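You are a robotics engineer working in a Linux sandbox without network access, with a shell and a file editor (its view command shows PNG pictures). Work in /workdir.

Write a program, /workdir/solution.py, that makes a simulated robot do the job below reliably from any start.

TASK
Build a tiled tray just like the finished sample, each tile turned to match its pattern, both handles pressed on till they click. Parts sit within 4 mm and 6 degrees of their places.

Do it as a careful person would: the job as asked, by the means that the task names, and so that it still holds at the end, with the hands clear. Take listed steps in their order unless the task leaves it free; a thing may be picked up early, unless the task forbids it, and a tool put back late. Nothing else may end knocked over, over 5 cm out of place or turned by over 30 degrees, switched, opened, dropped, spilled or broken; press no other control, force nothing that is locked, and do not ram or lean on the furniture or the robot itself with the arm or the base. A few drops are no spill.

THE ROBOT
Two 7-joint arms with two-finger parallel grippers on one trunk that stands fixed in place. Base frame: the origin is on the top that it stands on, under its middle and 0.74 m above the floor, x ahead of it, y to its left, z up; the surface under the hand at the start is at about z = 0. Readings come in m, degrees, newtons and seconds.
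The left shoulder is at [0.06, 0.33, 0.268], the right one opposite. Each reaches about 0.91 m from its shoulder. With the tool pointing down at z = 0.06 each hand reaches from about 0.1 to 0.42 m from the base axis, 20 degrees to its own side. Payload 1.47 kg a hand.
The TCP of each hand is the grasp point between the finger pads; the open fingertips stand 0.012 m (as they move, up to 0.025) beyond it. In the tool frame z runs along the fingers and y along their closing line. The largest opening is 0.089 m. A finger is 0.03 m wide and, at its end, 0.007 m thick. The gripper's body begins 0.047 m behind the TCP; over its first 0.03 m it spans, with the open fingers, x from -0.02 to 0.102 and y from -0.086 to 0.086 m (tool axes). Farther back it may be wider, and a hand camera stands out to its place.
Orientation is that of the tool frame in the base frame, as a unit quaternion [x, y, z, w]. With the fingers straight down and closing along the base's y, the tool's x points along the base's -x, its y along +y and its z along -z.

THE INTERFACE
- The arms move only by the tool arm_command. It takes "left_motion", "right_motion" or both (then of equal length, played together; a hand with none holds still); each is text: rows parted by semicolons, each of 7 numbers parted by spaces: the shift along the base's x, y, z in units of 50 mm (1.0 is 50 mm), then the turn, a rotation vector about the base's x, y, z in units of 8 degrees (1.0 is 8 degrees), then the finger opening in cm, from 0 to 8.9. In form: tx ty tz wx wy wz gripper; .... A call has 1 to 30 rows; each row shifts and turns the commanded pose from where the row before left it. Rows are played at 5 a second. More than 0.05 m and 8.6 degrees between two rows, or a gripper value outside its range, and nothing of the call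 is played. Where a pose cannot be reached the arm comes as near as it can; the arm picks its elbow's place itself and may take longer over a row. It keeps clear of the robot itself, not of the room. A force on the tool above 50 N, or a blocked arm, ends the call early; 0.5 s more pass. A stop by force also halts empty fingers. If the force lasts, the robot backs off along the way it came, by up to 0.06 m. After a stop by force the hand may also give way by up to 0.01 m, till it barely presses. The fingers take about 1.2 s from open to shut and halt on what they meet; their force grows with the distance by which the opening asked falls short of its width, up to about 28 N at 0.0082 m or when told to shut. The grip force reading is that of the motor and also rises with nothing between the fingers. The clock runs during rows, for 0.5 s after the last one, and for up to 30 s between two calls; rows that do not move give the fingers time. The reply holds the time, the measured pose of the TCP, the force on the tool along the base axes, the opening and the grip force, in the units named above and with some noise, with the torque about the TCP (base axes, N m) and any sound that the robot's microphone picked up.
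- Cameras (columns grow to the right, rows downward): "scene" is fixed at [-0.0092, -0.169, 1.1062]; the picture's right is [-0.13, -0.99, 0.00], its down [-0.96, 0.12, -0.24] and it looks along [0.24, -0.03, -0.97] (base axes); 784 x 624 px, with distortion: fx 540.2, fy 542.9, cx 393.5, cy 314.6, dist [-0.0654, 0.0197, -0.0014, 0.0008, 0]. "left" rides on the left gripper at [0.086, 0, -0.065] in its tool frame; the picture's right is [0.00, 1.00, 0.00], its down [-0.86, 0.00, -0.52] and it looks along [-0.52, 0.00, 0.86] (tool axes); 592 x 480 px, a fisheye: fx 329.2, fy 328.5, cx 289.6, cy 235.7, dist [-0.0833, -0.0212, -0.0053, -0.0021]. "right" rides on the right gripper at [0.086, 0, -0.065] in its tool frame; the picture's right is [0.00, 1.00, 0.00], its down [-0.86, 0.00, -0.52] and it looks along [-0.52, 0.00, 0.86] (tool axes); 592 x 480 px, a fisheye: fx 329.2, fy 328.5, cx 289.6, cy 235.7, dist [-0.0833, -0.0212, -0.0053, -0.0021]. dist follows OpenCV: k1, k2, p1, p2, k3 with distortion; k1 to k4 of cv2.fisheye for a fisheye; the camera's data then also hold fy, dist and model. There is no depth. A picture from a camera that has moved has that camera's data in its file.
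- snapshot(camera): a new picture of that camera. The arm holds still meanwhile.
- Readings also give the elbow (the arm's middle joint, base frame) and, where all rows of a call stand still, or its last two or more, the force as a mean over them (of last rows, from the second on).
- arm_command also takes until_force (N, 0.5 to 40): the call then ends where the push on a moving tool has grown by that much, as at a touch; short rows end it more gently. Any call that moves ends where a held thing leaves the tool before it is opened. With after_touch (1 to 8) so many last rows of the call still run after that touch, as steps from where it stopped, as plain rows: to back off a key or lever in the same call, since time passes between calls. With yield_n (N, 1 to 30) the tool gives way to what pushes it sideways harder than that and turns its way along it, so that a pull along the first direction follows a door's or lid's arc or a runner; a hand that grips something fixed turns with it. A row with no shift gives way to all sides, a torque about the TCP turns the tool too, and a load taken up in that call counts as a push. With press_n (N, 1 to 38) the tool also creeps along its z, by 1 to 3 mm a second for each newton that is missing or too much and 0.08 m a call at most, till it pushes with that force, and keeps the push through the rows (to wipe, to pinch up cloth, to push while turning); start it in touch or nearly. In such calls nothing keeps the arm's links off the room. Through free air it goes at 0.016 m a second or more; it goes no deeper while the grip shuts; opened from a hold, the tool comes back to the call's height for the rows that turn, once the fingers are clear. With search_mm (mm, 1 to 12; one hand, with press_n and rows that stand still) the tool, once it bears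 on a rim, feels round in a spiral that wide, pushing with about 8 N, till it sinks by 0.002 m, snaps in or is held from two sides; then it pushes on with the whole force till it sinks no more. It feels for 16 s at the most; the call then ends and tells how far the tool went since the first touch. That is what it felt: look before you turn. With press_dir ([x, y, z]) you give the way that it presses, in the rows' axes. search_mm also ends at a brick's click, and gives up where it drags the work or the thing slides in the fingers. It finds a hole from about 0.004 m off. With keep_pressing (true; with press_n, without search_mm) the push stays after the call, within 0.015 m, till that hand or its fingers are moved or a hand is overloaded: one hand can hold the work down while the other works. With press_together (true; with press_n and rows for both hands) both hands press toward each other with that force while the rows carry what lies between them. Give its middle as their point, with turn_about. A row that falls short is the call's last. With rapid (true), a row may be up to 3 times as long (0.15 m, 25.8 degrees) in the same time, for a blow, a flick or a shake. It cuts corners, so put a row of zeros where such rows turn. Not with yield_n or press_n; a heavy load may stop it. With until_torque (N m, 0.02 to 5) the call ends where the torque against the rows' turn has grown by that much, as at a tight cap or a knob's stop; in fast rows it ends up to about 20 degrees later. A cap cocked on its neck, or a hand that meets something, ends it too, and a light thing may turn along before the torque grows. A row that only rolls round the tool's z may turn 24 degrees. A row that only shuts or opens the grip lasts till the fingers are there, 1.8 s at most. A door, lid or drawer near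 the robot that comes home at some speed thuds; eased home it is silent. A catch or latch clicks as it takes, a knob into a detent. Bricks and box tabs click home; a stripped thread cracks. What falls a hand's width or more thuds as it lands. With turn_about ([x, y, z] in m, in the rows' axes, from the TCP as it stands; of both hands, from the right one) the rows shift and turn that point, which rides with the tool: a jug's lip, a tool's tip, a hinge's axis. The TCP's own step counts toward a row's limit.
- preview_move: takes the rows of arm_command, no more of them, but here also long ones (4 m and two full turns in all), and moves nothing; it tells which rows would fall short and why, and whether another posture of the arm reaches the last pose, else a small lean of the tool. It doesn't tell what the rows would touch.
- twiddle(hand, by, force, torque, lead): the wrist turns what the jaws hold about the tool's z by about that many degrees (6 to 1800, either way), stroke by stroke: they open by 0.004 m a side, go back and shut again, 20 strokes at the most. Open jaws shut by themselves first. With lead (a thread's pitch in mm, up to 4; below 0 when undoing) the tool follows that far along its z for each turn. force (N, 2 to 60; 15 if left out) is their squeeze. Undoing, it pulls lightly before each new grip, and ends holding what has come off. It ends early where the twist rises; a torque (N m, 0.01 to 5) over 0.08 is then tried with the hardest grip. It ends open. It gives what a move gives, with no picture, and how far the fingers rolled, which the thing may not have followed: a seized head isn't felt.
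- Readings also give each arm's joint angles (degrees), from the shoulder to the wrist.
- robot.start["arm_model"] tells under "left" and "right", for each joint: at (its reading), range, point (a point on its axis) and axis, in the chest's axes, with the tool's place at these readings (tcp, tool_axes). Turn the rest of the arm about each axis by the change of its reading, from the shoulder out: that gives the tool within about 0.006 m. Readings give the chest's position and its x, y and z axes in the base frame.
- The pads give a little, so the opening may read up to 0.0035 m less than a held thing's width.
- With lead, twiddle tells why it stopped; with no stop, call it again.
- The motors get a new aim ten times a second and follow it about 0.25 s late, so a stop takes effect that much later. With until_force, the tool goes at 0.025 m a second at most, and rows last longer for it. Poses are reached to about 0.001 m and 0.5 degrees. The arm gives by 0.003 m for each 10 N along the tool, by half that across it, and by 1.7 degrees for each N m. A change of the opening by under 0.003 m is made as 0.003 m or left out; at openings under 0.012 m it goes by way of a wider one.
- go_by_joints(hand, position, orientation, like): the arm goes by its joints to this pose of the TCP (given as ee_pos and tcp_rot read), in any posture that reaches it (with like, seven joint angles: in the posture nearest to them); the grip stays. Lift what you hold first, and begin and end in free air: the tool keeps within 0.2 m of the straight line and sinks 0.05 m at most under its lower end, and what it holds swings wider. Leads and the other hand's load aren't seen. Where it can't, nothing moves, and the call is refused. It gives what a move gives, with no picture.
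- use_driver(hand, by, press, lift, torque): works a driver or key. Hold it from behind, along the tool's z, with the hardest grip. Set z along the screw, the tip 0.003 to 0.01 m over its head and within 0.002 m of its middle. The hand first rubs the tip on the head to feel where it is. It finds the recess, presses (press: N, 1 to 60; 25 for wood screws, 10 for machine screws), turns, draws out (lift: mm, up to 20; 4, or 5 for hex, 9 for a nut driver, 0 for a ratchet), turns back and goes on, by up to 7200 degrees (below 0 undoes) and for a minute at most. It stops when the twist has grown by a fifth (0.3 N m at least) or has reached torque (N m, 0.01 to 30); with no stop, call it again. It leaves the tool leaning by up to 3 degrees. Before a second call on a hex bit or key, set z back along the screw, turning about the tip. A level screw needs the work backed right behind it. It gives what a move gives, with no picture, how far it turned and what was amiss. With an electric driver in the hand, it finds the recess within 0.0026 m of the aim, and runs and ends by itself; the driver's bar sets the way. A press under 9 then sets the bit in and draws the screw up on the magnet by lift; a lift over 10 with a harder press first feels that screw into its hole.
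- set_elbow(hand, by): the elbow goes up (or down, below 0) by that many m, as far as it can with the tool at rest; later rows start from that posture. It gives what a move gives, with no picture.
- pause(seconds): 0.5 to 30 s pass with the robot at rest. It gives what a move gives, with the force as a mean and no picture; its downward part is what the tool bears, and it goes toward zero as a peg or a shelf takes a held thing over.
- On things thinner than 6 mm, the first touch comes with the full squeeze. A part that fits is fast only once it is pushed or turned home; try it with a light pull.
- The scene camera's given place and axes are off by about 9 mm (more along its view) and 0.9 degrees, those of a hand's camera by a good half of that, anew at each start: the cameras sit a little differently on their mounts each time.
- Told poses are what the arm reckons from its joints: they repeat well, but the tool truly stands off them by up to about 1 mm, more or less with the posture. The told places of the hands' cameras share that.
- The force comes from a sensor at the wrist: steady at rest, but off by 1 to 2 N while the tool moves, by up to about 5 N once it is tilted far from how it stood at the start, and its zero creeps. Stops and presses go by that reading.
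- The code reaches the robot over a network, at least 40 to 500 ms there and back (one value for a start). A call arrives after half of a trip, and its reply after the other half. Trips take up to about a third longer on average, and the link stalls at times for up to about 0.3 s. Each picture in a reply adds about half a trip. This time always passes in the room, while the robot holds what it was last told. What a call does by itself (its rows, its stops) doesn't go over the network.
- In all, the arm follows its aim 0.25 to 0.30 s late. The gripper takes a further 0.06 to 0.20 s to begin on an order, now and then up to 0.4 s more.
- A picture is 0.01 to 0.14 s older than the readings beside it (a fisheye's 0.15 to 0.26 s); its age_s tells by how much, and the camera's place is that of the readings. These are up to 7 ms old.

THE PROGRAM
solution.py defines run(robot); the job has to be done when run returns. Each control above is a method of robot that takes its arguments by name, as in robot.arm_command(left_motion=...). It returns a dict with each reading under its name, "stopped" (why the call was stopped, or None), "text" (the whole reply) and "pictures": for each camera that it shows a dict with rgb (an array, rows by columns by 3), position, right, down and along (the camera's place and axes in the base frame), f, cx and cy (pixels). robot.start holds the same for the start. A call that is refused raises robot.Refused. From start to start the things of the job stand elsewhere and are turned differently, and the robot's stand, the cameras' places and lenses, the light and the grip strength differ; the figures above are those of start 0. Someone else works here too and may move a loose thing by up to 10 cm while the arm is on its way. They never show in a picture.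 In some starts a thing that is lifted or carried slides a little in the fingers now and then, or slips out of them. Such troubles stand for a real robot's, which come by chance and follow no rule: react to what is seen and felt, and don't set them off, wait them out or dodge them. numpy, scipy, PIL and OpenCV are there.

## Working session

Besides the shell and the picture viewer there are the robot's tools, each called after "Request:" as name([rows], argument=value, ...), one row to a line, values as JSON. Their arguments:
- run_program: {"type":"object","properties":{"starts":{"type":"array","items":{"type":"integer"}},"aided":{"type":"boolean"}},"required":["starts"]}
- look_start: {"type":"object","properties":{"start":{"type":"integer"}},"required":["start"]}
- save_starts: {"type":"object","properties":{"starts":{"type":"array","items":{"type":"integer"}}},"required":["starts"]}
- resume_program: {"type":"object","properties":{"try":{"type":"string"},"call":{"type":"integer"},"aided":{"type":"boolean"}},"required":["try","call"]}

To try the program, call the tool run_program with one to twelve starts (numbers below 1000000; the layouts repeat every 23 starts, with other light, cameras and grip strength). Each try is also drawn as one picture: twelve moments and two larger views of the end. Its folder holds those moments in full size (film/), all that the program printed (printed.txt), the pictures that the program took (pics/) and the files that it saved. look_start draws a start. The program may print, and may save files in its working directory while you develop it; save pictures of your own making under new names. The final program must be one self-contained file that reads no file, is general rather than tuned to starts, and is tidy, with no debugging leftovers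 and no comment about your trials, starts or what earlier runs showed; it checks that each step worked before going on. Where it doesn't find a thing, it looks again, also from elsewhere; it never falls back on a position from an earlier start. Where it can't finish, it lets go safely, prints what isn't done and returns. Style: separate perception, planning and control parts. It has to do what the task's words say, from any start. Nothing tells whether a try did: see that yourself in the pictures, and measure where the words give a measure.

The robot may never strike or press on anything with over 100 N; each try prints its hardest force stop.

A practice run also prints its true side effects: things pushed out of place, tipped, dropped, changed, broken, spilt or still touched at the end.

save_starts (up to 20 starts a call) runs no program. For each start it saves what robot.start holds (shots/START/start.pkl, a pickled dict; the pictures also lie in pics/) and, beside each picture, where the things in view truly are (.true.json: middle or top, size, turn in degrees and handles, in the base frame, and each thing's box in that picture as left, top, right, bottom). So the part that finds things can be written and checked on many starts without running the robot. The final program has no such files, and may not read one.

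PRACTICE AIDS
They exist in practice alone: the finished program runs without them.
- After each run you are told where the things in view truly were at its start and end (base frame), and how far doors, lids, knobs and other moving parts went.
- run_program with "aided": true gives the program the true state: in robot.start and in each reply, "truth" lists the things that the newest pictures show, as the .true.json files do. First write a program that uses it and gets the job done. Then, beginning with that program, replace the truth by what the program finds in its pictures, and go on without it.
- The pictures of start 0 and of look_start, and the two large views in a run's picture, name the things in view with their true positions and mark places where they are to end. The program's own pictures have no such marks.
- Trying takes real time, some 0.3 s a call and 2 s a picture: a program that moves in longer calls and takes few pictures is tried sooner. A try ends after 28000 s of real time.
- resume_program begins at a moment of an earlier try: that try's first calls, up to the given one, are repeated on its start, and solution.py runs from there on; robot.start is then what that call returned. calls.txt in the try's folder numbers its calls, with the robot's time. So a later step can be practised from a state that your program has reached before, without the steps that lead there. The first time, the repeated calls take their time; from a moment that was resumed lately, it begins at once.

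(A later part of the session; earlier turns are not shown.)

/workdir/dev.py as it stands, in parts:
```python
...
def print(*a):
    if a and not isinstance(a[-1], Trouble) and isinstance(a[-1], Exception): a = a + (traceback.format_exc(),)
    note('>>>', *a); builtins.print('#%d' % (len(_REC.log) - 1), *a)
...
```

Request:
run_program(starts=[92,93,94,95,96,97,98,99,100,101,102,103])

```text
start 92: the program ran to its end; ended at 926 s after 574 calls; force stops 0; side effects: none; picture: runs/027_start92/film.png
truly, at the start (base frame, m): tray bottom middle [0.368, -0.434, 0.02], turned 91.0 degrees; corner tile middle [0.285, -0.052, 0.013], turned -87.0 degrees; border tile middle [0.203, -0.056, 0.013], turned -1.0 degrees; border tile middle [0.455, -0.052, 0.013], turned -180.0 degrees; corner tile middle [0.461, 0.029, 0.013], turned -5.0 degrees; border tile middle [0.366, 0.034, 0.013], turned -93.0 degrees; flower tile middle [0.285, -0.139, 0.013], turned 0.0 degrees; flower tile middle [0.37, -0.052, 0.013], turned 3.0 degrees; border tile middle [0.205, 0.037, 0.013], turned -88.0 degrees; corner tile middle [0.282, 0.034, 0.013], turned 3.0 degrees; border tile middle [0.208, -0.135, 0.013], turned 99.0 degrees; border tile middle [0.461, -0.137, 0.013], turned 179.0 degrees; corner tile middle [0.367, -0.145, 0.013], turned 3.0 degrees; long rail middle [0.174, -0.343, 0.01], turned -114.0 degrees; short rail middle [0.32, -0.63, 0.01], turned 0.0 degrees; long rail middle [0.242, -0.591, 0.01], turned -3.0 degrees
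truly, at the end (base frame, m): tray bottom middle [0.356, -0.459, 0.02], turned 83.0 degrees; corner tile middle [0.314, -0.379, 0.013], turned -6.0 degrees; border tile middle [0.308, -0.428, 0.013], turned 84.0 degrees; border tile middle [0.346, -0.534, 0.013], turned 174.0 degrees; corner tile middle [0.396, -0.539, 0.013], turned 174.0 degrees; border tile middle [0.41, -0.44, 0.013], turned -96.0 degrees; flower tile middle [0.353, -0.484, 0.013], turned 84.0 degrees; flower tile middle [0.359, -0.434, 0.013], turned -96.0 degrees; border tile middle [0.364, -0.385, 0.013], turned -6.0 degrees; corner tile middle [0.416, -0.39, 0.013], turned -96.0 degrees; border tile middle [0.404, -0.49, 0.013], turned -96.0 degrees; border tile middle [0.302, -0.478, 0.013], turned 84.0 degrees; corner tile middle [0.297, -0.528, 0.013], turned 84.0 degrees; long rail middle [0.44, -0.469, 0.018], turned -97.0 degrees; short rail middle [0.342, -0.568, 0.018], turned -7.0 degrees; long rail middle [0.272, -0.45, 0.018], turned -97.0 degrees
The tray is finished.

start 93: the program ran to its end; ended at 1478 s after 721 calls; force stops 0; side effects: none; picture: runs/027_start93/film.png
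truly, at the start (base frame, m): tray bottom middle [0.355, -0.088, 0.02], turned -154.0 degrees; corner tile middle [0.285, 0.248, 0.013], turned -87.0 degrees; border tile middle [0.201, 0.243, 0.013], turned 1.0 degrees; border tile middle [0.455, 0.252, 0.013], turned 178.0 degrees; corner tile middle [0.45, 0.334, 0.013], turned -1.0 degrees; border tile middle [0.37, 0.335, 0.013], turned -91.0 degrees; flower tile middle [0.285, 0.161, 0.013], turned 0.0 degrees; flower tile middle [0.366, 0.254, 0.013], turned 3.0 degrees; border tile middle [0.203, 0.34, 0.013], turned -90.0 degrees; corner tile middle [0.291, 0.335, 0.013], turned -1.0 degrees; border tile middle [0.201, 0.16, 0.013], turned 103.0 degrees; border tile middle [0.455, 0.161, 0.013], turned -177.0 degrees; corner tile middle [0.363, 0.158, 0.013], turned -3.0 degrees; long rail middle [0.357, -0.344, 0.01], turned -1.0 degrees; short rail middle [0.217, -0.427, 0.01], turned 1.0 degrees; long rail middle [0.261, -0.266, 0.01], turned 0.0 degrees
truly, at the end (base frame, m): tray bottom middle [0.294, -0.057, 0.02], turned -127.0 degrees; corner tile middle [0.299, 0.034, 0.013], turned -37.0 degrees; border tile middle [0.25, -0.118, 0.013], turned 143.0 degrees; border tile middle [0.269, -0.006, 0.013], turned 53.0 degrees; corner tile middle [0.291, -0.148, 0.013], turned 143.0 degrees; border tile middle [0.321, -0.108, 0.013], turned -127.0 degrees; flower tile middle [0.311, -0.038, 0.013], turned -127.0 degrees; flower tile middle [0.281, -0.078, 0.013], turned 53.0 degrees; border tile middle [0.34, 0.003, 0.013], turned -37.0 degrees; corner tile middle [0.381, -0.029, 0.013], turned -127.0 degrees; border tile middle [0.351, -0.068, 0.013], turned -127.0 degrees; border tile middle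 [0.239, -0.046, 0.013], turned 53.0 degrees; corner tile middle [0.208, -0.086, 0.013], turned 53.0 degrees; long rail middle [0.227, -0.006, 0.018], turned 53.0 degrees; short rail middle [0.228, -0.145, 0.018], turned -37.0 degrees; long rail middle [0.362, -0.109, 0.018], turned -127.0 degrees
Setback: the long rail does not find its pin
Setback: the fingers do not get all the way down
The tray is finished.

start 94: the program ran to its end; ended at 1168 s after 654 calls; force stops 0; side effects: none; picture: runs/027_start94/film.png
truly, at the start (base frame, m): tray bottom middle [0.355, -0.061, 0.02], turned -162.0 degrees; corner tile middle [0.285, 0.248, 0.013], turned -87.0 degrees; border tile middle [0.2, 0.248, 0.013], turned -4.0 degrees; border tile middle [0.464, 0.243, 0.013], turned 177.0 degrees; corner tile middle [0.459, 0.333, 0.013], turned -5.0 degrees; border tile middle [0.37, 0.335, 0.013], turned -91.0 degrees; flower tile middle [0.285, 0.161, 0.013], turned 0.0 degrees; flower tile middle [0.37, 0.248, 0.013], turned 3.0 degrees; border tile middle [0.203, 0.342, 0.013], turned -94.0 degrees; corner tile middle [0.285, 0.335, 0.013], turned 1.0 degrees; border tile middle [0.196, 0.164, 0.013], turned 97.0 degrees; border tile middle [0.454, 0.161, 0.013], turned -171.0 degrees; corner tile middle [0.37, 0.161, 0.013], turned 3.0 degrees; long rail middle [0.334, -0.242, 0.01], turned -2.0 degrees; short rail middle [0.317, -0.328, 0.01], turned -2.0 degrees; long rail middle [0.366, -0.288, 0.01], turned 1.0 degrees
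truly, at the end (base frame, m): tray bottom middle [0.307, -0.046, 0.02], turned 173.0 degrees; corner tile middle [0.388, -0.004, 0.013], turned -98.0 degrees; border tile middle [0.234, -0.037, 0.013], turned 82.0 degrees; border tile middle [0.275, -0.094, 0.013], turned 172.0 degrees; corner tile middle [0.226, -0.088, 0.013], turned 82.0 degrees; border tile middle [0.289, 0.009, 0.013], turned -8.0 degrees; flower tile middle [0.333, -0.049, 0.013], turned 172.0 degrees; flower tile middle [0.283, -0.043, 0.013], turned -8.0 degrees; border tile middle [0.382, -0.056, 0.013], turned -98.0 degrees; corner tile middle [0.375, -0.107, 0.013], turned 172.0 degrees; border tile middle [0.325, -0.101, 0.013], turned 172.0 degrees; border tile middle [0.338, 0.002, 0.013], turned -8.0 degrees; corner tile middle [0.239, 0.015, 0.013], turned -8.0 degrees; long rail middle [0.317, 0.038, 0.018], turned -7.0 degrees; short rail middle [0.198, -0.032, 0.018], turned 83.0 degrees; long rail middle [0.296, -0.13, 0.018], turned -7.0 degrees
Setback: the long rail does not sit in the fingers as it should
Setback: the fingers do not get all the way down
The tray is finished.

start 95: the program ran to its end; ended at 1498 s after 734 calls; force stops 0; side effects: none; picture: runs/027_start95/film.png
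truly, at the start (base frame, m): tray bottom middle [0.248, -0.037, 0.02], turned -101.0 degrees; corner tile middle [0.285, 0.248, 0.013], turned -87.0 degrees; border tile middle [0.195, 0.25, 0.013], turned 3.0 degrees; border tile middle [0.459, 0.252, 0.013], turned -178.0 degrees; corner tile middle [0.457, 0.329, 0.013], turned 0.0 degrees; border tile middle [0.37, 0.335, 0.013], turned -91.0 degrees; flower tile middle [0.286, 0.165, 0.013], turned 3.0 degrees; flower tile middle [0.37, 0.248, 0.013], turned 3.0 degrees; border tile middle [0.2, 0.331, 0.013], turned -85.0 degrees; corner tile middle [0.285, 0.335, 0.013], turned 1.0 degrees; border tile middle [0.194, 0.156, 0.013], turned 96.0 degrees; border tile middle [0.455, 0.161, 0.013], turned -177.0 degrees; corner tile middle [0.37, 0.161, 0.013], turned 3.0 degrees; long rail middle [0.286, -0.215, 0.01], turned -5.0 degrees; short rail middle [0.275, -0.326, 0.01], turned 1.0 degrees; long rail middle [0.345, -0.276, 0.01], turned -8.0 degrees
truly, at the end (base frame, m): tray bottom middle [0.297, -0.024, 0.02], turned -100.0 degrees; corner tile middle [0.335, -0.106, 0.013], turned 170.0 degrees; border tile middle [0.282, -0.097, 0.013], turned 170.0 degrees; border tile middle [0.25, 0.01, 0.013], turned 80.0 degrees; corner tile middle [0.233, -0.088, 0.013], turned 80.0 degrees; border tile middle [0.343, -0.057, 0.013], turned -100.0 degrees; flower tile middle [0.301, 0.001, 0.013], turned -100.0 degrees; flower tile middle [0.293, -0.048, 0.013], turned 80.0 degrees; border tile middle [0.31, 0.05, 0.013], turned -10.0 degrees; corner tile middle [0.361, 0.042, 0.013], turned -100.0 degrees; border tile middle [0.352, -0.007, 0.013], turned -100.0 degrees; border tile middle [0.241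, -0.039, 0.013], turned 80.0 degrees; corner tile middle [0.259, 0.059, 0.013], turned -10.0 degrees; long rail middle [0.213, -0.009, 0.018], turned 80.0 degrees; short rail middle [0.316, 0.084, 0.018], turned 170.0 degrees; long rail middle [0.38, -0.039, 0.018], turned 80.0 degrees
Setback: the handle does not find its pin
Setback: the handle does not find its pin
Setback: a handle is not in the right hand
The tray is finished.

start 96: the program ran to its end; ended at 1091 s after 565 calls; force stops 0; side effects: none; picture: runs/027_start96/film.png
truly, at the start (base frame, m): tray bottom middle [0.311, -0.029, 0.02], turned -160.0 degrees; corner tile middle [0.285, 0.298, 0.013], turned -87.0 degrees; border tile middle [0.21, 0.302, 0.013], turned -6.0 degrees; border tile middle [0.455, 0.298, 0.013], turned -180.0 degrees; corner tile middle [0.461, 0.382, 0.013], turned -11.0 degrees; border tile middle [0.37, 0.385, 0.013], turned -91.0 degrees; flower tile middle [0.286, 0.217, 0.013], turned 0.0 degrees; flower tile middle [0.371, 0.301, 0.013], turned 4.0 degrees; border tile middle [0.202, 0.392, 0.013], turned -92.0 degrees; corner tile middle [0.285, 0.385, 0.013], turned 1.0 degrees; border tile middle [0.194, 0.211, 0.013], turned 97.0 degrees; border tile middle [0.461, 0.207, 0.013], turned -174.0 degrees; corner tile middle [0.367, 0.211, 0.013], turned 2.0 degrees; long rail middle [0.32, -0.18, 0.01], turned 0.0 degrees; short rail middle [0.291, -0.292, 0.01], turned -3.0 degrees; long rail middle [0.309, -0.234, 0.01], turned 7.0 degrees
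truly, at the end (base frame, m): tray bottom middle [0.301, -0.031, 0.02], turned -125.0 degrees; corner tile middle [0.387, 0.002, 0.013], turned -125.0 degrees; border tile middle [0.259, -0.093, 0.013], turned 145.0 degrees; border tile middle [0.33, -0.08, 0.013], turned -125.0 degrees; corner tile middle [0.216, -0.063, 0.013], turned 55.0 degrees; border tile middle [0.273, 0.02, 0.013], turned 55.0 degrees; flower tile middle [0.286, -0.051, 0.013], turned 55.0 degrees; flower tile middle [0.316, -0.01, 0.013], turned -125.0 degrees; border tile middle [0.344, 0.031, 0.013], turned -35.0 degrees; corner tile middle [0.301, -0.121, 0.013], turned 145.0 degrees; border tile middle [0.358, -0.039, 0.013], turned -125.0 degrees; border tile middle [0.245, -0.021, 0.013], turned 55.0 degrees; corner tile middle [0.302, 0.06, 0.013], turned -35.0 degrees; long rail middle [0.231, 0.017, 0.018], turned 55.0 degrees; short rail middle [0.238, -0.121, 0.018], turned -35.0 degrees; long rail middle [0.37, -0.08, 0.018], turned 55.0 degrees
The tray is finished.

start 97: the program ran to its end; ended at 2240 s after 1200 calls; force stops 0; side effects: none; picture: runs/027_start97/film.png
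truly, at the start (base frame, m): tray bottom middle [0.352, -0.254, 0.02], turned 4.0 degrees; corner tile middle [0.285, 0.048, 0.013], turned -87.0 degrees; border tile middle [0.2, 0.048, 0.013], turned -4.0 degrees; border tile middle [0.463, 0.047, 0.013], turned -179.0 degrees; corner tile middle [0.455, 0.135, 0.013], turned -2.0 degrees; border tile middle [0.37, 0.135, 0.013], turned -91.0 degrees; flower tile middle [0.285, -0.039, 0.013], turned 0.0 degrees; flower tile middle [0.37, 0.042, 0.013], turned 4.0 degrees; border tile middle [0.208, 0.134, 0.013], turned -92.0 degrees; corner tile middle [0.289, 0.134, 0.013], turned 3.0 degrees; border tile middle [0.198, -0.033, 0.013], turned 97.0 degrees; border tile middle [0.462, -0.039, 0.013], turned 179.0 degrees; corner tile middle [0.37, -0.039, 0.013], turned 3.0 degrees; long rail middle [0.271, -0.423, 0.01], turned 5.0 degrees; short rail middle [0.46, -0.505, 0.01], turned -174.0 degrees; long rail middle [0.139, -0.502, 0.01], turned 3.0 degrees
truly, at the end (base frame, m): tray bottom middle [0.348, -0.214, 0.02], turned -84.0 degrees; corner tile middle [0.407, -0.285, 0.013], turned -175.0 degrees; border tile middle [0.355, -0.289, 0.013], turned -174.0 degrees; border tile middle [0.299, -0.244, 0.013], turned 96.0 degrees; corner tile middle [0.305, -0.294, 0.013], turned 96.0 degrees; border tile middle [0.342, -0.139, 0.013], turned 6.0 degrees; flower tile middle [0.346, -0.189, 0.013], turned -84.0 degrees; flower tile middle [0.35, -0.239, 0.013], turned 96.0 degrees; border tile middle [0.402, -0.235, 0.013], turned -85.0 degrees; corner tile middle [0.29, -0.145, 0.013], turned 5.0 degrees; border tile middle [0.294, -0.194, 0.013], turned 95.0 degrees; border tile middle [0.397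, -0.185, 0.013], turned -85.0 degrees; corner tile middle [0.393, -0.136, 0.013], turned -85.0 degrees; long rail middle [0.433, -0.206, 0.018], turned -85.0 degrees; short rail middle [0.359, -0.324, 0.018], turned 6.0 degrees; long rail middle [0.264, -0.223, 0.018], turned -84.0 degrees
Setback: a long rail is not in the right hand
Setback: the long rail does not find its pin
Setback: a long rail is not in the right hand
Setback: a long rail is not in the right hand
Setback: the long rail cannot be brought to its place
Setback: the long rail does not go down on its pins
Setback: a short rail is not in the right hand
Setback: the short rail does not find its pin
Setback: a handle is not in the right hand
Setback: the handle does not find its pin
Setback: a handle is not in the right hand
The tray is finished.

start 98: the program ran to its end; ended at 989 s after 554 calls; force stops 0; side effects: none; picture: runs/027_start98/film.png
truly, at the start (base frame, m): tray bottom middle [0.265, -0.338, 0.02], turned -78.0 degrees; corner tile middle [0.285, -0.052, 0.013], turned -87.0 degrees; border tile middle [0.204, -0.049, 0.013], turned 1.0 degrees; border tile middle [0.464, -0.045, 0.013], turned -175.0 degrees; corner tile middle [0.458, 0.034, 0.013], turned 0.0 degrees; border tile middle [0.37, 0.035, 0.013], turned -91.0 degrees; flower tile middle [0.285, -0.139, 0.013], turned 0.0 degrees; flower tile middle [0.37, -0.052, 0.013], turned 3.0 degrees; border tile middle [0.209, 0.033, 0.013], turned -94.0 degrees; corner tile middle [0.288, 0.034, 0.013], turned 6.0 degrees; border tile middle [0.2, -0.139, 0.013], turned 93.0 degrees; border tile middle [0.451, -0.141, 0.013], turned -173.0 degrees; corner tile middle [0.37, -0.139, 0.013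], turned 3.0 degrees; long rail middle [0.255, -0.537, 0.01], turned 0.0 degrees; short rail middle [0.303, -0.643, 0.01], turned 0.0 degrees; long rail middle [0.313, -0.578, 0.01], turned -2.0 degrees
truly, at the end (base frame, m): tray bottom middle [0.352, -0.428, 0.02], turned -94.0 degrees; corner tile middle [0.306, -0.349, 0.013], turned -4.0 degrees; border tile middle [0.401, -0.457, 0.013], turned -94.0 degrees; border tile middle [0.302, -0.399, 0.013], turned 86.0 degrees; corner tile middle [0.409, -0.357, 0.013], turned -94.0 degrees; border tile middle [0.346, -0.502, 0.013], turned 176.0 degrees; flower tile middle [0.349, -0.453, 0.013], turned 86.0 degrees; flower tile middle [0.354, -0.403, 0.013], turned -94.0 degrees; border tile middle [0.405, -0.407, 0.013], turned -94.0 degrees; corner tile middle [0.397, -0.507, 0.013], turned 176.0 degrees; border tile middle [0.358, -0.353, 0.013], turned -4.0 degrees; border tile middle [0.298, -0.448, 0.013], turned 86.0 degrees; corner tile middle [0.295, -0.498, 0.013], turned 86.0 degrees; long rail middle [0.436, -0.435, 0.018], turned 86.0 degrees; short rail middle [0.36, -0.318, 0.018], turned 175.0 degrees; long rail middle [0.267, -0.421, 0.018], turned -94.0 degrees
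The tray is finished.

start 99: the program ran to its end; ended at 2234 s after 1156 calls; force stops 0; side effects: none; picture: runs/027_start99/film.png
truly, at the start (base frame, m): tray bottom middle [0.278, 0.057, 0.02], turned -142.0 degrees; corner tile middle [0.283, 0.352, 0.013], turned -88.0 degrees; border tile middle [0.2, 0.348, 0.013], turned -4.0 degrees; border tile middle [0.455, 0.348, 0.013], turned -180.0 degrees; corner tile middle [0.455, 0.435, 0.013], turned -2.0 degrees; border tile middle [0.369, 0.437, 0.013], turned -88.0 degrees; flower tile middle [0.285, 0.261, 0.013], turned 0.0 degrees; flower tile middle [0.37, 0.348, 0.013], turned 3.0 degrees; border tile middle [0.203, 0.431, 0.013], turned -92.0 degrees; corner tile middle [0.285, 0.435, 0.013], turned 1.0 degrees; border tile middle [0.195, 0.268, 0.013], turned 85.0 degrees; border tile middle [0.45, 0.267, 0.013], turned -178.0 degrees; corner tile middle [0.365, 0.261, 0.013], turned -1.0 degrees; long rail middle [0.32, -0.121, 0.01], turned -5.0 degrees; short rail middle [0.217, -0.229, 0.01], turned 168.0 degrees; long rail middle [0.274, -0.173, 0.01], turned -179.0 degrees
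truly, at the end (base frame, m): tray bottom middle [0.287, 0.042, 0.02], turned -106.0 degrees; corner tile middle [0.358, 0.1, 0.013], turned -106.0 degrees; border tile middle [0.267, -0.031, 0.013], turned 164.0 degrees; border tile middle [0.245, 0.08, 0.013], turned 74.0 degrees; corner tile middle [0.259, 0.128, 0.013], turned -16.0 degrees; border tile middle [0.33, 0.004, 0.013], turned -106.0 degrees; flower tile middle [0.295, 0.065, 0.013], turned -106.0 degrees; flower tile middle [0.281, 0.017, 0.013], turned 74.0 degrees; border tile middle [0.344, 0.052, 0.013], turned -106.0 degrees; corner tile middle [0.316, -0.044, 0.013], turned 164.0 degrees; border tile middle [0.309, 0.113, 0.013], turned -16.0 degrees; border tile middle [0.23, 0.032, 0.013], turned 74.0 degrees; corner tile middle [0.217, -0.016, 0.013], turned 74.0 degrees; long rail middle [0.205, 0.065, 0.018], turned 74.0 degrees; short rail middle [0.256, -0.063, 0.018], turned -16.0 degrees; long rail middle [0.368, 0.018, 0.018], turned 74.0 degrees
Setback: a corner tile is not in the left hand
Setback: a corner tile is not in the left hand
Setback: could not see: flower tile
Setback: a corner tile is not in the left hand
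Setback: a corner tile is not in the left hand
Setback: a flower tile is not in the left hand
Setback: could not see: corner tile
Setback: the short rail does not find its pin
Setback: a short rail is not in the right hand
Setback: the short rail does not find its pin
Setback: the fingers do not get all the way down
Setback: the fingers do not get all the way down
The tray is finished.

start 100: the program ran to its end; ended at 1577 s after 723 calls; force stops 0; side effects: none; picture: runs/027_start100/film.png
truly, at the start (base frame, m): tray bottom middle [0.325, -0.054, 0.02], turned 166.0 degrees; corner tile middle [0.285, 0.248, 0.013], turned -87.0 degrees; border tile middle [0.197, 0.24, 0.013], turned 8.0 degrees; border tile middle [0.455, 0.248, 0.013], turned -180.0 degrees; corner tile middle [0.458, 0.334, 0.013], turned -1.0 degrees; border tile middle [0.37, 0.335, 0.013], turned -91.0 degrees; flower tile middle [0.285, 0.161, 0.013], turned 0.0 degrees; flower tile middle [0.371, 0.244, 0.013], turned 7.0 degrees; border tile middle [0.197, 0.341, 0.013], turned -93.0 degrees; corner tile middle [0.285, 0.335, 0.013], turned 1.0 degrees; border tile middle [0.2, 0.161, 0.013], turned 93.0 degrees; border tile middle [0.455, 0.161, 0.013], turned -177.0 degrees; corner tile middle [0.369, 0.163, 0.013], turned 8.0 degrees; long rail middle [0.128, -0.217, 0.01], turned -10.0 degrees; short rail middle [0.372, -0.212, 0.01], turned -4.0 degrees; long rail middle [0.437, -0.267, 0.01], turned 5.0 degrees
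truly, at the end (base frame, m): tray bottom middle [0.304, -0.072, 0.02], turned 166.0 degrees; corner tile middle [0.218, -0.103, 0.013], turned 76.0 degrees; border tile middle [0.376, -0.091, 0.013], turned -104.0 degrees; border tile middle [0.315, -0.128, 0.013], turned 166.0 degrees; corner tile middle [0.388, -0.04, 0.013], turned -104.0 degrees; border tile middle [0.34, -0.028, 0.013], turned -14.0 degrees; flower tile middle [0.279, -0.065, 0.013], turned -14.0 degrees; flower tile middle [0.327, -0.078, 0.013], turned 166.0 degrees; border tile middle [0.23, -0.054, 0.013], turned 76.0 degrees; corner tile middle [0.243, -0.003, 0.013], turned -14.0 degrees; border tile middle [0.292, -0.015, 0.013], turned -14.0 degrees; border tile middle [0.266, -0.116, 0.013], turned 166.0 degrees; corner tile middle [0.363, -0.14, 0.013], turned 166.0 degrees; long rail middle [0.324, 0.01, 0.018], turned -14.0 degrees; short rail middle [0.197, -0.045, 0.018], turned 76.0 degrees; long rail middle [0.282, -0.154, 0.018], turned -14.0 degrees
Setback: the long rail does not find its pin
Setback: the fingers do not get all the way down
The tray is finished.

start 101: the program ran to its end; ended at 1616 s after 917 calls; force stops 0; side effects: none; picture: runs/027_start101/film.png
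truly, at the start (base frame, m): tray bottom middle [0.32, -0.028, 0.02], turned -108.0 degrees; corner tile middle [0.285, 0.248, 0.013], turned -87.0 degrees; border tile middle [0.199, 0.243, 0.013], turned -8.0 degrees; border tile middle [0.46, 0.247, 0.013], turned -172.0 degrees; corner tile middle [0.455, 0.328, 0.013], turned -1.0 degrees; border tile middle [0.37, 0.335, 0.013], turned -91.0 degrees; flower tile middle [0.285, 0.162, 0.013], turned 2.0 degrees; flower tile middle [0.37, 0.248, 0.013], turned 3.0 degrees; border tile middle [0.198, 0.338, 0.013], turned -94.0 degrees; corner tile middle [0.287, 0.338, 0.013], turned 0.0 degrees; border tile middle [0.205, 0.16, 0.013], turned 88.0 degrees; border tile middle [0.452, 0.164, 0.013], turned -178.0 degrees; corner tile middle [0.37, 0.161, 0.013], turned 3.0 degrees; long rail middle [0.327, -0.211, 0.01], turned -3.0 degrees; short rail middle [0.51, -0.324, 0.01], turned -171.0 degrees; long rail middle [0.363, -0.266, 0.01], turned 177.0 degrees
truly, at the end (base frame, m): tray bottom middle [0.31, -0.029, 0.02], turned -109.0 degrees; corner tile middle [0.334, -0.117, 0.013], turned 161.0 degrees; border tile middle [0.286, -0.1, 0.013], turned 161.0 degrees; border tile middle [0.27, 0.012, 0.013], turned 71.0 degrees; corner tile middle [0.286, 0.059, 0.013], turned -19.0 degrees; border tile middle [0.351, -0.069, 0.013], turned -109.0 degrees; flower tile middle [0.318, -0.006, 0.013], turned -109.0 degrees; flower tile middle [0.303, -0.053, 0.013], turned 71.0 degrees; border tile middle [0.334, 0.041, 0.013], turned -19.0 degrees; corner tile middle [0.384, 0.025, 0.013], turned -109.0 degrees; border tile middle [0.367, -0.022, 0.013], turned -109.0 degrees; border tile middle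 [0.253, -0.036, 0.013], turned 71.0 degrees; corner tile middle [0.237, -0.083, 0.013], turned 71.0 degrees; long rail middle [0.23, -0.002, 0.018], turned -109.0 degrees; short rail middle [0.347, 0.074, 0.018], turned -19.0 degrees; long rail middle [0.391, -0.057, 0.018], turned -109.0 degrees
Setback: a flower tile is not in the left hand
Setback: a corner tile is not in the left hand
Setback: a corner tile is not in the left hand
Setback: a short rail is no longer where it was
Setback: a short rail is not in the right hand
Setback: the handle does not find its pin
Setback: a handle is not in the right hand
The tray is finished.

start 102: the program ran to its end; ended at 1094 s after 624 calls; force stops 0; side effects: none; picture: runs/027_start102/film.png
truly, at the start (base frame, m): tray bottom middle [0.37, -0.492, 0.02], turned -137.0 degrees; corner tile middle [0.285, -0.152, 0.013], turned -87.0 degrees; border tile middle [0.209, -0.145, 0.013], turned -6.0 degrees; border tile middle [0.459, -0.154, 0.013], turned -173.0 degrees; corner tile middle [0.455, -0.065, 0.013], turned -2.0 degrees; border tile middle [0.372, -0.068, 0.013], turned -94.0 degrees; flower tile middle [0.285, -0.239, 0.013], turned 0.0 degrees; flower tile middle [0.37, -0.148, 0.013], turned 4.0 degrees; border tile middle [0.202, -0.064, 0.013], turned -95.0 degrees; corner tile middle [0.287, -0.064, 0.013], turned -1.0 degrees; border tile middle [0.2, -0.239, 0.013], turned 93.0 degrees; border tile middle [0.45, -0.241, 0.013], turned 177.0 degrees; corner tile middle [0.37, -0.239, 0.013], turned 3.0 degrees; long rail middle [0.122, -0.568, 0.01], turned -79.0 degrees; short rail middle [0.291, -0.723, 0.01], turned 177.0 degrees; long rail middle [0.344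, -0.673, 0.01], turned -3.0 degrees
truly, at the end (base frame, m): tray bottom middle [0.288, -0.536, 0.02], turned -136.0 degrees; corner tile middle [0.306, -0.447, 0.013], turned -46.0 degrees; border tile middle [0.235, -0.589, 0.013], turned 134.0 degrees; border tile middle [0.234, -0.517, 0.013], turned 44.0 degrees; corner tile middle [0.271, -0.625, 0.013], turned 134.0 degrees; border tile middle [0.343, -0.555, 0.013], turned -136.0 degrees; flower tile middle [0.307, -0.519, 0.013], turned -136.0 degrees; flower tile middle [0.271, -0.553, 0.013], turned 44.0 degrees; border tile middle [0.27, -0.482, 0.013], turned 44.0 degrees; corner tile middle [0.379, -0.521, 0.013], turned -136.0 degrees; border tile middle [0.342, -0.484, 0.013], turned -46.0 degrees; border tile middle [0.307, -0.59, 0.013], turned -136.0 degrees; corner tile middle [0.198, -0.552, 0.013], turned 44.0 degrees; long rail middle [0.348, -0.597, 0.018], turned -136.0 degrees; short rail middle [0.367, -0.461, 0.018], turned -46.0 degrees; long rail middle [0.229, -0.476, 0.018], turned 44.0 degrees
Setback: a long rail is not in the right hand
Setback: a corner tile is not in the right hand
Setback: a handle is not in the right hand
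The tray is finished.

start 103: the program ran to its end; ended at 999 s after 554 calls; force stops 0; side effects: none; picture: runs/027_start103/film.png
truly, at the start (base frame, m): tray bottom middle [0.376, 0.045, 0.02], turned -17.0 degrees; corner tile middle [0.285, 0.348, 0.013], turned -87.0 degrees; border tile middle [0.197, 0.346, 0.013], turned -12.0 degrees; border tile middle [0.463, 0.346, 0.013], turned 178.0 degrees; corner tile middle [0.451, 0.44, 0.013], turned -5.0 degrees; border tile middle [0.366, 0.438, 0.013], turned -85.0 degrees; flower tile middle [0.285, 0.261, 0.013], turned 0.0 degrees; flower tile middle [0.37, 0.348, 0.013], turned 3.0 degrees; border tile middle [0.2, 0.435, 0.013], turned -93.0 degrees; corner tile middle [0.285, 0.435, 0.013], turned 1.0 degrees; border tile middle [0.193, 0.261, 0.013], turned 95.0 degrees; border tile middle [0.446, 0.261, 0.013], turned -179.0 degrees; corner tile middle [0.37, 0.261, 0.013], turned 3.0 degrees; long rail middle [0.328, -0.117, 0.01], turned 2.0 degrees; short rail middle [0.363, -0.247, 0.01], turned 3.0 degrees; long rail middle [0.349, -0.182, 0.01], turned 0.0 degrees
truly, at the end (base frame, m): tray bottom middle [0.308, 0.062, 0.02], turned 9.0 degrees; corner tile middle [0.225, 0.1, 0.013], turned 10.0 degrees; border tile middle [0.381, 0.075, 0.013], turned -80.0 degrees; border tile middle [0.292, 0.007, 0.013], turned -170.0 degrees; corner tile middle [0.373, 0.125, 0.013], turned -80.0 degrees; border tile middle [0.324, 0.117, 0.013], turned 10.0 degrees; flower tile middle [0.283, 0.057, 0.013], turned 10.0 degrees; flower tile middle [0.332, 0.066, 0.013], turned -170.0 degrees; border tile middle [0.274, 0.108, 0.013], turned 10.0 degrees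; corner tile middle [0.243, -0.001, 0.013], turned 100.0 degrees; border tile middle [0.233, 0.05, 0.013], turned 100.0 degrees; border tile middle [0.342, 0.016, 0.013], turned -170.0 degrees; corner tile middle [0.392, 0.024, 0.013], turned -170.0 degrees; long rail middle [0.295, 0.146, 0.018], turned 9.0 degrees; short rail middle [0.2, 0.043, 0.018], turned 99.0 degrees; long rail middle [0.322, -0.022, 0.018], turned -171.0 degrees
The tray is finished.
```

```bash
cd /workdir && ls runs/027_start92 runs/027_start92/film && cmp <(cat src/[a-h]_*.py) solution.py && echo "solution.py = plain build" && tail -3 runs/027_start97/calls.txt | cut -c1-250; grep -l -i "truly" -r runs/027_start92 | head; python -c "
import cv2,glob
for f in sorted(glob.glob('runs/027_start92/film/*'))[-3:]+['runs/027_start92/film.png']: print(f,cv2.imread(f).shape if f.endswith(('png','jpg')) else '')"
```

```text
runs/027_start92:
calls.txt
film
film.png
pics
printed.txt
solution.py

runs/027_start92/film:
00_0s.png
01_29s.png
02_98s.png
03_124s.png
04_178s.png
05_221s.png
06_307s.png
07_380s.png
08_522s.png
09_644s.png
10_835s.png
11_926s.png
solution.py = plain build
1193 2234.3 s snapshot
1194 2235.8 s go_by_joints
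1195 2239.8 s go_by_joints
runs/027_start92/solution.py
runs/027_start92/film/09_644s.png (400, 640, 3)
runs/027_start92/film/10_835s.png (400, 640, 3)
runs/027_start92/film/11_926s.png (400, 640, 3)
runs/027_start92/film.png (1000, 1280, 3)
```

View /workdir/runs/027_start97/film.png

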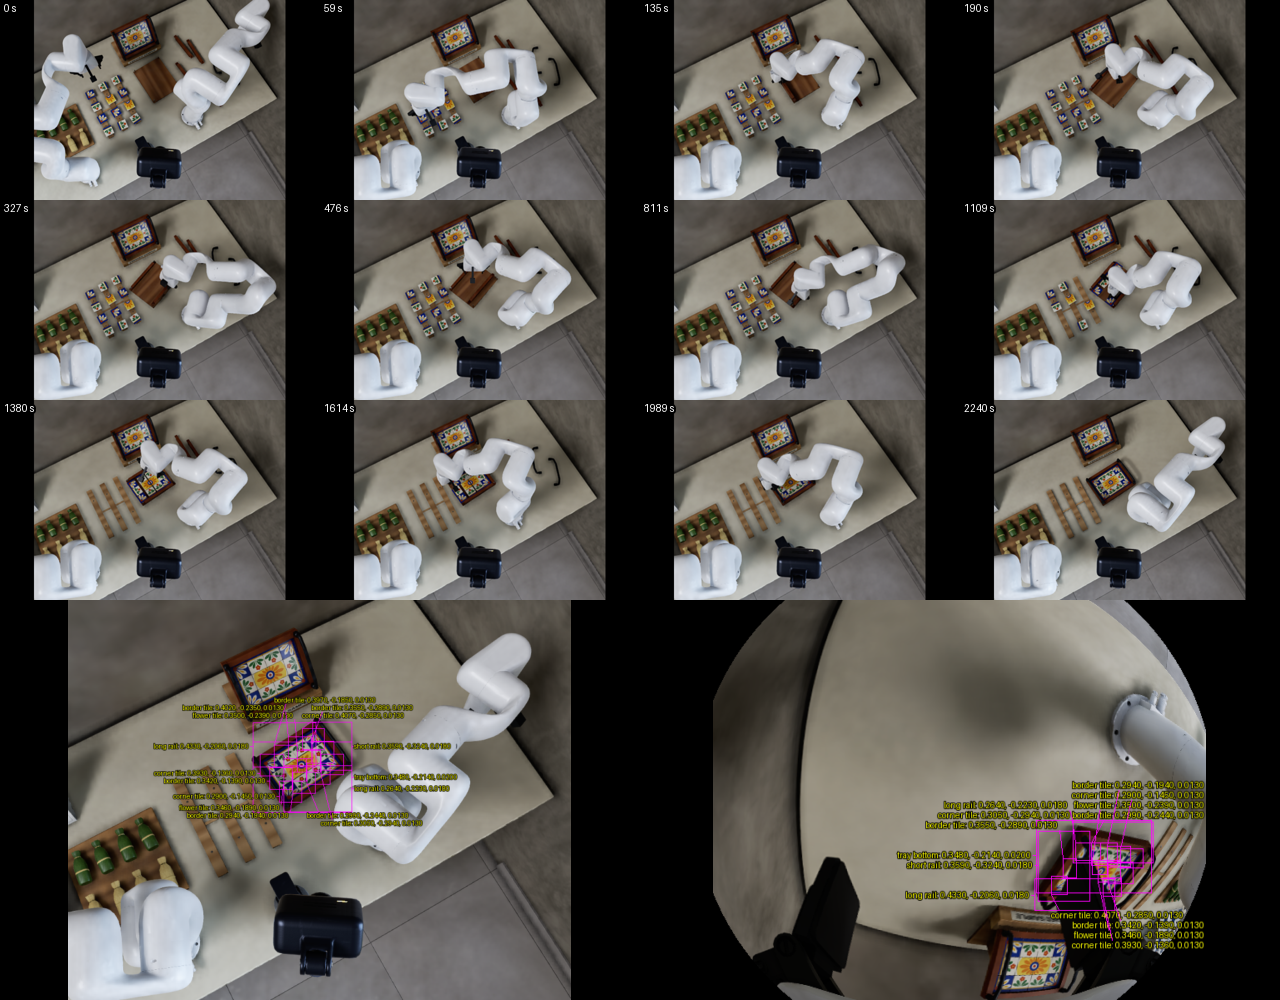

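```bash
cd /workdir && cat > check27.py <<'EOF'
import numpy as np, glob, os, cv2
# true end poses as reported by run 027 (mm, degrees): bottom, 12 tiles, long, short, long
D={
92:"356 -459 83;c 314 -379 -6;b 308 -428 84;b 346 -534 174;c 396 -539 174;b 410 -440 -96;f 353 -484 84;f 359 -434 -96;b 364 -385 -6;c 416 -390 -96;b 404 -490 -96;b 302 -478 84;c 297 -528 84;l 440 -469 -97;s 342 -568 -7;l 272 -450 -97",
93:"294 -57 -127;c 299 34 -37;b 250 -118 143;b 269 -6 53;c 291 -148 143;b 321 -108 -127;f 311 -38 -127;f 281 -78 53;b 340 3 -37;c 381 -29 -127;b 351 -68 -127;b 239 -46 53;c 208 -86 53;l 227 -6 53;s 228 -145 -37;l 362 -109 -127",
94:"307 -46 173;c 388 -4 -98;b 234 -37 82;b 275 -94 172;c 226 -88 82;b 289 9 -8;f 333 -49 172;f 283 -43 -8;b 382 -56 -98;c 375 -107 172;b 325 -101 172;b 338 2 -8;c 239 15 -8;l 317 38 -7;s 198 -32 83;l 296 -130 -7",
95:"297 -24 -100;c 335 -106 170;b 282 -97 170;b 250 10 80;c 233 -88 80;b 343 -57 -100;f 301 1 -100;f 293 -48 80;b 310 50 -10;c 361 42 -100;b 352 -7 -100;b 241 -39 80;c 259 59 -10;l 213 -9 80;s 316 84 170;l 380 -39 80",
96:"301 -31 -125;c 387 2 -125;b 259 -93 145;b 330 -80 -125;c 216 -63 55;b 273 20 55;f 286 -51 55;f 316 -10 -125;b 344 31 -35;c 301 -121 145;b 358 -39 -125;b 245 -21 55;c 302 60 -35;l 231 17 55;s 238 -121 -35;l 370 -80 55",
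97:"348 -214 -84;c 407 -285 -175;b 355 -289 -174;b 299 -244 96;c 305 -294 96;b 342 -139 6;f 346 -189 -84;f 350 -239 96;b 402 -235 -85;c 290 -145 5;b 294 -194 95;b 397 -185 -85;c 393 -136 -85;l 433 -206 -85;s 359 -324 6;l 264 -223 -84",
98:"352 -428 -94;c 306 -349 -4;b 401 -457 -94;b 302 -399 86;c 409 -357 -94;b 346 -502 176;f 349 -453 86;f 354 -403 -94;b 405 -407 -94;c 397 -507 176;b 358 -353 -4;b 298 -448 86;c 295 -498 86;l 436 -435 86;s 360 -318 175;l 267 -421 -94",
99:"287 42 -106;c 358 100 -106;b 267 -31 164;b 245 80 74;c 259 128 -16;b 330 4 -106;f 295 65 -106;f 281 17 74;b 344 52 -106;c 316 -44 164;b 309 113 -16;b 230 32 74;c 217 -16 74;l 205 65 74;s 256 -63 -16;l 368 18 74",
100:"304 -72 166;c 218 -103 76;b 376 -91 -104;b 315 -128 166;c 388 -40 -104;b 340 -28 -14;f 279 -65 -14;f 327 -78 166;b 230 -54 76;c 243 -3 -14;b 292 -15 -14;b 266 -116 166;c 363 -140 166;l 324 10 -14;s 197 -45 76;l 282 -154 -14",
101:"310 -29 -109;c 334 -117 161;b 286 -100 161;b 270 12 71;c 286 59 -19;b 351 -69 -109;f 318 -6 -109;f 303 -53 71;b 334 41 -19;c 384 25 -109;b 367 -22 -109;b 253 -36 71;c 237 -83 71;l 230 -2 -109;s 347 74 -19;l 391 -57 -109",
102:"288 -536 -136;c 306 -447 -46;b 235 -589 134;b 234 -517 44;c 271 -625 134;b 343 -555 -136;f 307 -519 -136;f 271 -553 44;b 270 -482 44;c 379 -521 -136;b 342 -484 -46;b 307 -590 -136;c 198 -552 44;l 348 -597 -136;s 367 -461 -46;l 229 -476 44",
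103:"308 62 9;c 225 100 10;b 381 75 -80;b 292 7 -170;c 373 125 -80;b 324 117 10;f 283 57 10;f 332 66 -170;b 274 108 10;c 243 -1 100;b 233 50 100;b 342 16 -170;c 392 24 -170;l 295 146 9;s 200 43 99;l 322 -22 -171"}
ims=[]
for n,s in D.items():
    rows=s.split(';'); x,y,a=map(float,rows[0].split()); c,si=np.cos(np.radians(a)),np.sin(np.radians(a)); worst=[0,0]; used=set()
    for r in rows[1:]:
        k,px,py,pa=r.split(); u=c*(float(px)-x)+si*(float(py)-y); v=-si*(float(px)-x)+c*(float(py)-y); t=float(pa)-a; per=360
        if k in 'ls': g=(0,84.5*np.sign(v)) if k=='l' else (109.5*np.sign(u),0); want,per=(0 if k=='l' else 90),180
        else:
            col,row=np.floor(u/50.5)+.5,round(v/50.5); g=(col*50.5,row*50.5); used.add((col,row))
            kind='c' if row and abs(col)>1 else 'b' if row or abs(col)>1 else 'f'; assert kind==k,(n,r)
            want={'c':np.degrees(np.arctan2(row,np.sign(col)))-135,'b':np.degrees(np.arctan2(row,0 if row else col))-90,'f':0 if col<0 else 180}[k]
            if k=='c': want+=90
        worst=np.maximum(worst,(np.hypot(u-g[0],v-g[1]),abs((t-want+per/2)%per-per/2)))
    print(n,'slots',len(used),'worst %.1f mm %.0f deg'%tuple(worst))
    fs=sorted(glob.glob(f'runs/027_start{n}/pics/*_right.png'),key=lambda f:int(os.path.basename(f).split('_')[0]))
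    im=cv2.resize(cv2.imread(fs[-1]),(474,384)); cv2.putText(im,str(n),(5,22),0,.8,(0,255,255),2); ims.append(im)
cv2.imwrite('view/a.jpg',np.vstack([np.hstack(ims[i:i+4]) for i in range(0,12,4)]),[1,93])
EOF
python check27.py; cat runs/027_start*/printed.txt | sort | uniq -c | sort -rn; for n in 92 93 94 95 96 97 98 99 100 101 102 103; do cmp -s runs/027_start$n/solution.py solution.py || echo differs $n; echo -n "$n:$(grep -c 'is not in the' runs/027_start$n/printed.txt) "; done
```

```text
92 slots 12 worst 1.7 mm 89 deg
93 slots 12 worst 2.4 mm 90 deg
94 slots 12 worst 2.2 mm 91 deg
95 slots 12 worst 2.4 mm 90 deg
96 slots 12 worst 2.3 mm 90 deg
97 slots 12 worst 3.8 mm 91 deg
98 slots 12 worst 2.5 mm 90 deg
99 slots 12 worst 2.1 mm 90 deg
100 slots 12 worst 2.4 mm 90 deg
101 slots 12 worst 2.0 mm 90 deg
102 slots 12 worst 2.4 mm 90 deg
103 slots 12 worst 2.3 mm 89 deg
     12 The tray is finished.
      6 Setback: a corner tile is not in the left hand
      5 Setback: the fingers do not get all the way down
      5 Setback: a handle is not in the right hand
      4 Setback: the handle does not find its pin
      4 Setback: a long rail is not in the right hand
      3 Setback: the short rail does not find its pin
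      3 Setback: the long rail does not find its pin
      3 Setback: a short rail is not in the right hand
      2 Setback: a flower tile is not in the left hand
      1 Setback: the long rail does not sit in the fingers as it should
      1 Setback: the long rail does not go down on its pins
      1 Setback: the long rail cannot be brought to its place
      1 Setback: could not see: flower tile
      1 Setback: could not see: corner tile
      1 Setback: a short rail is no longer where it was
      1 Setback: a corner tile is not in the right hand
92:0 93:0 94:0 95:1 96:0 97:6 98:0 99:6 100:0 101:5 102:3 103:0 
```

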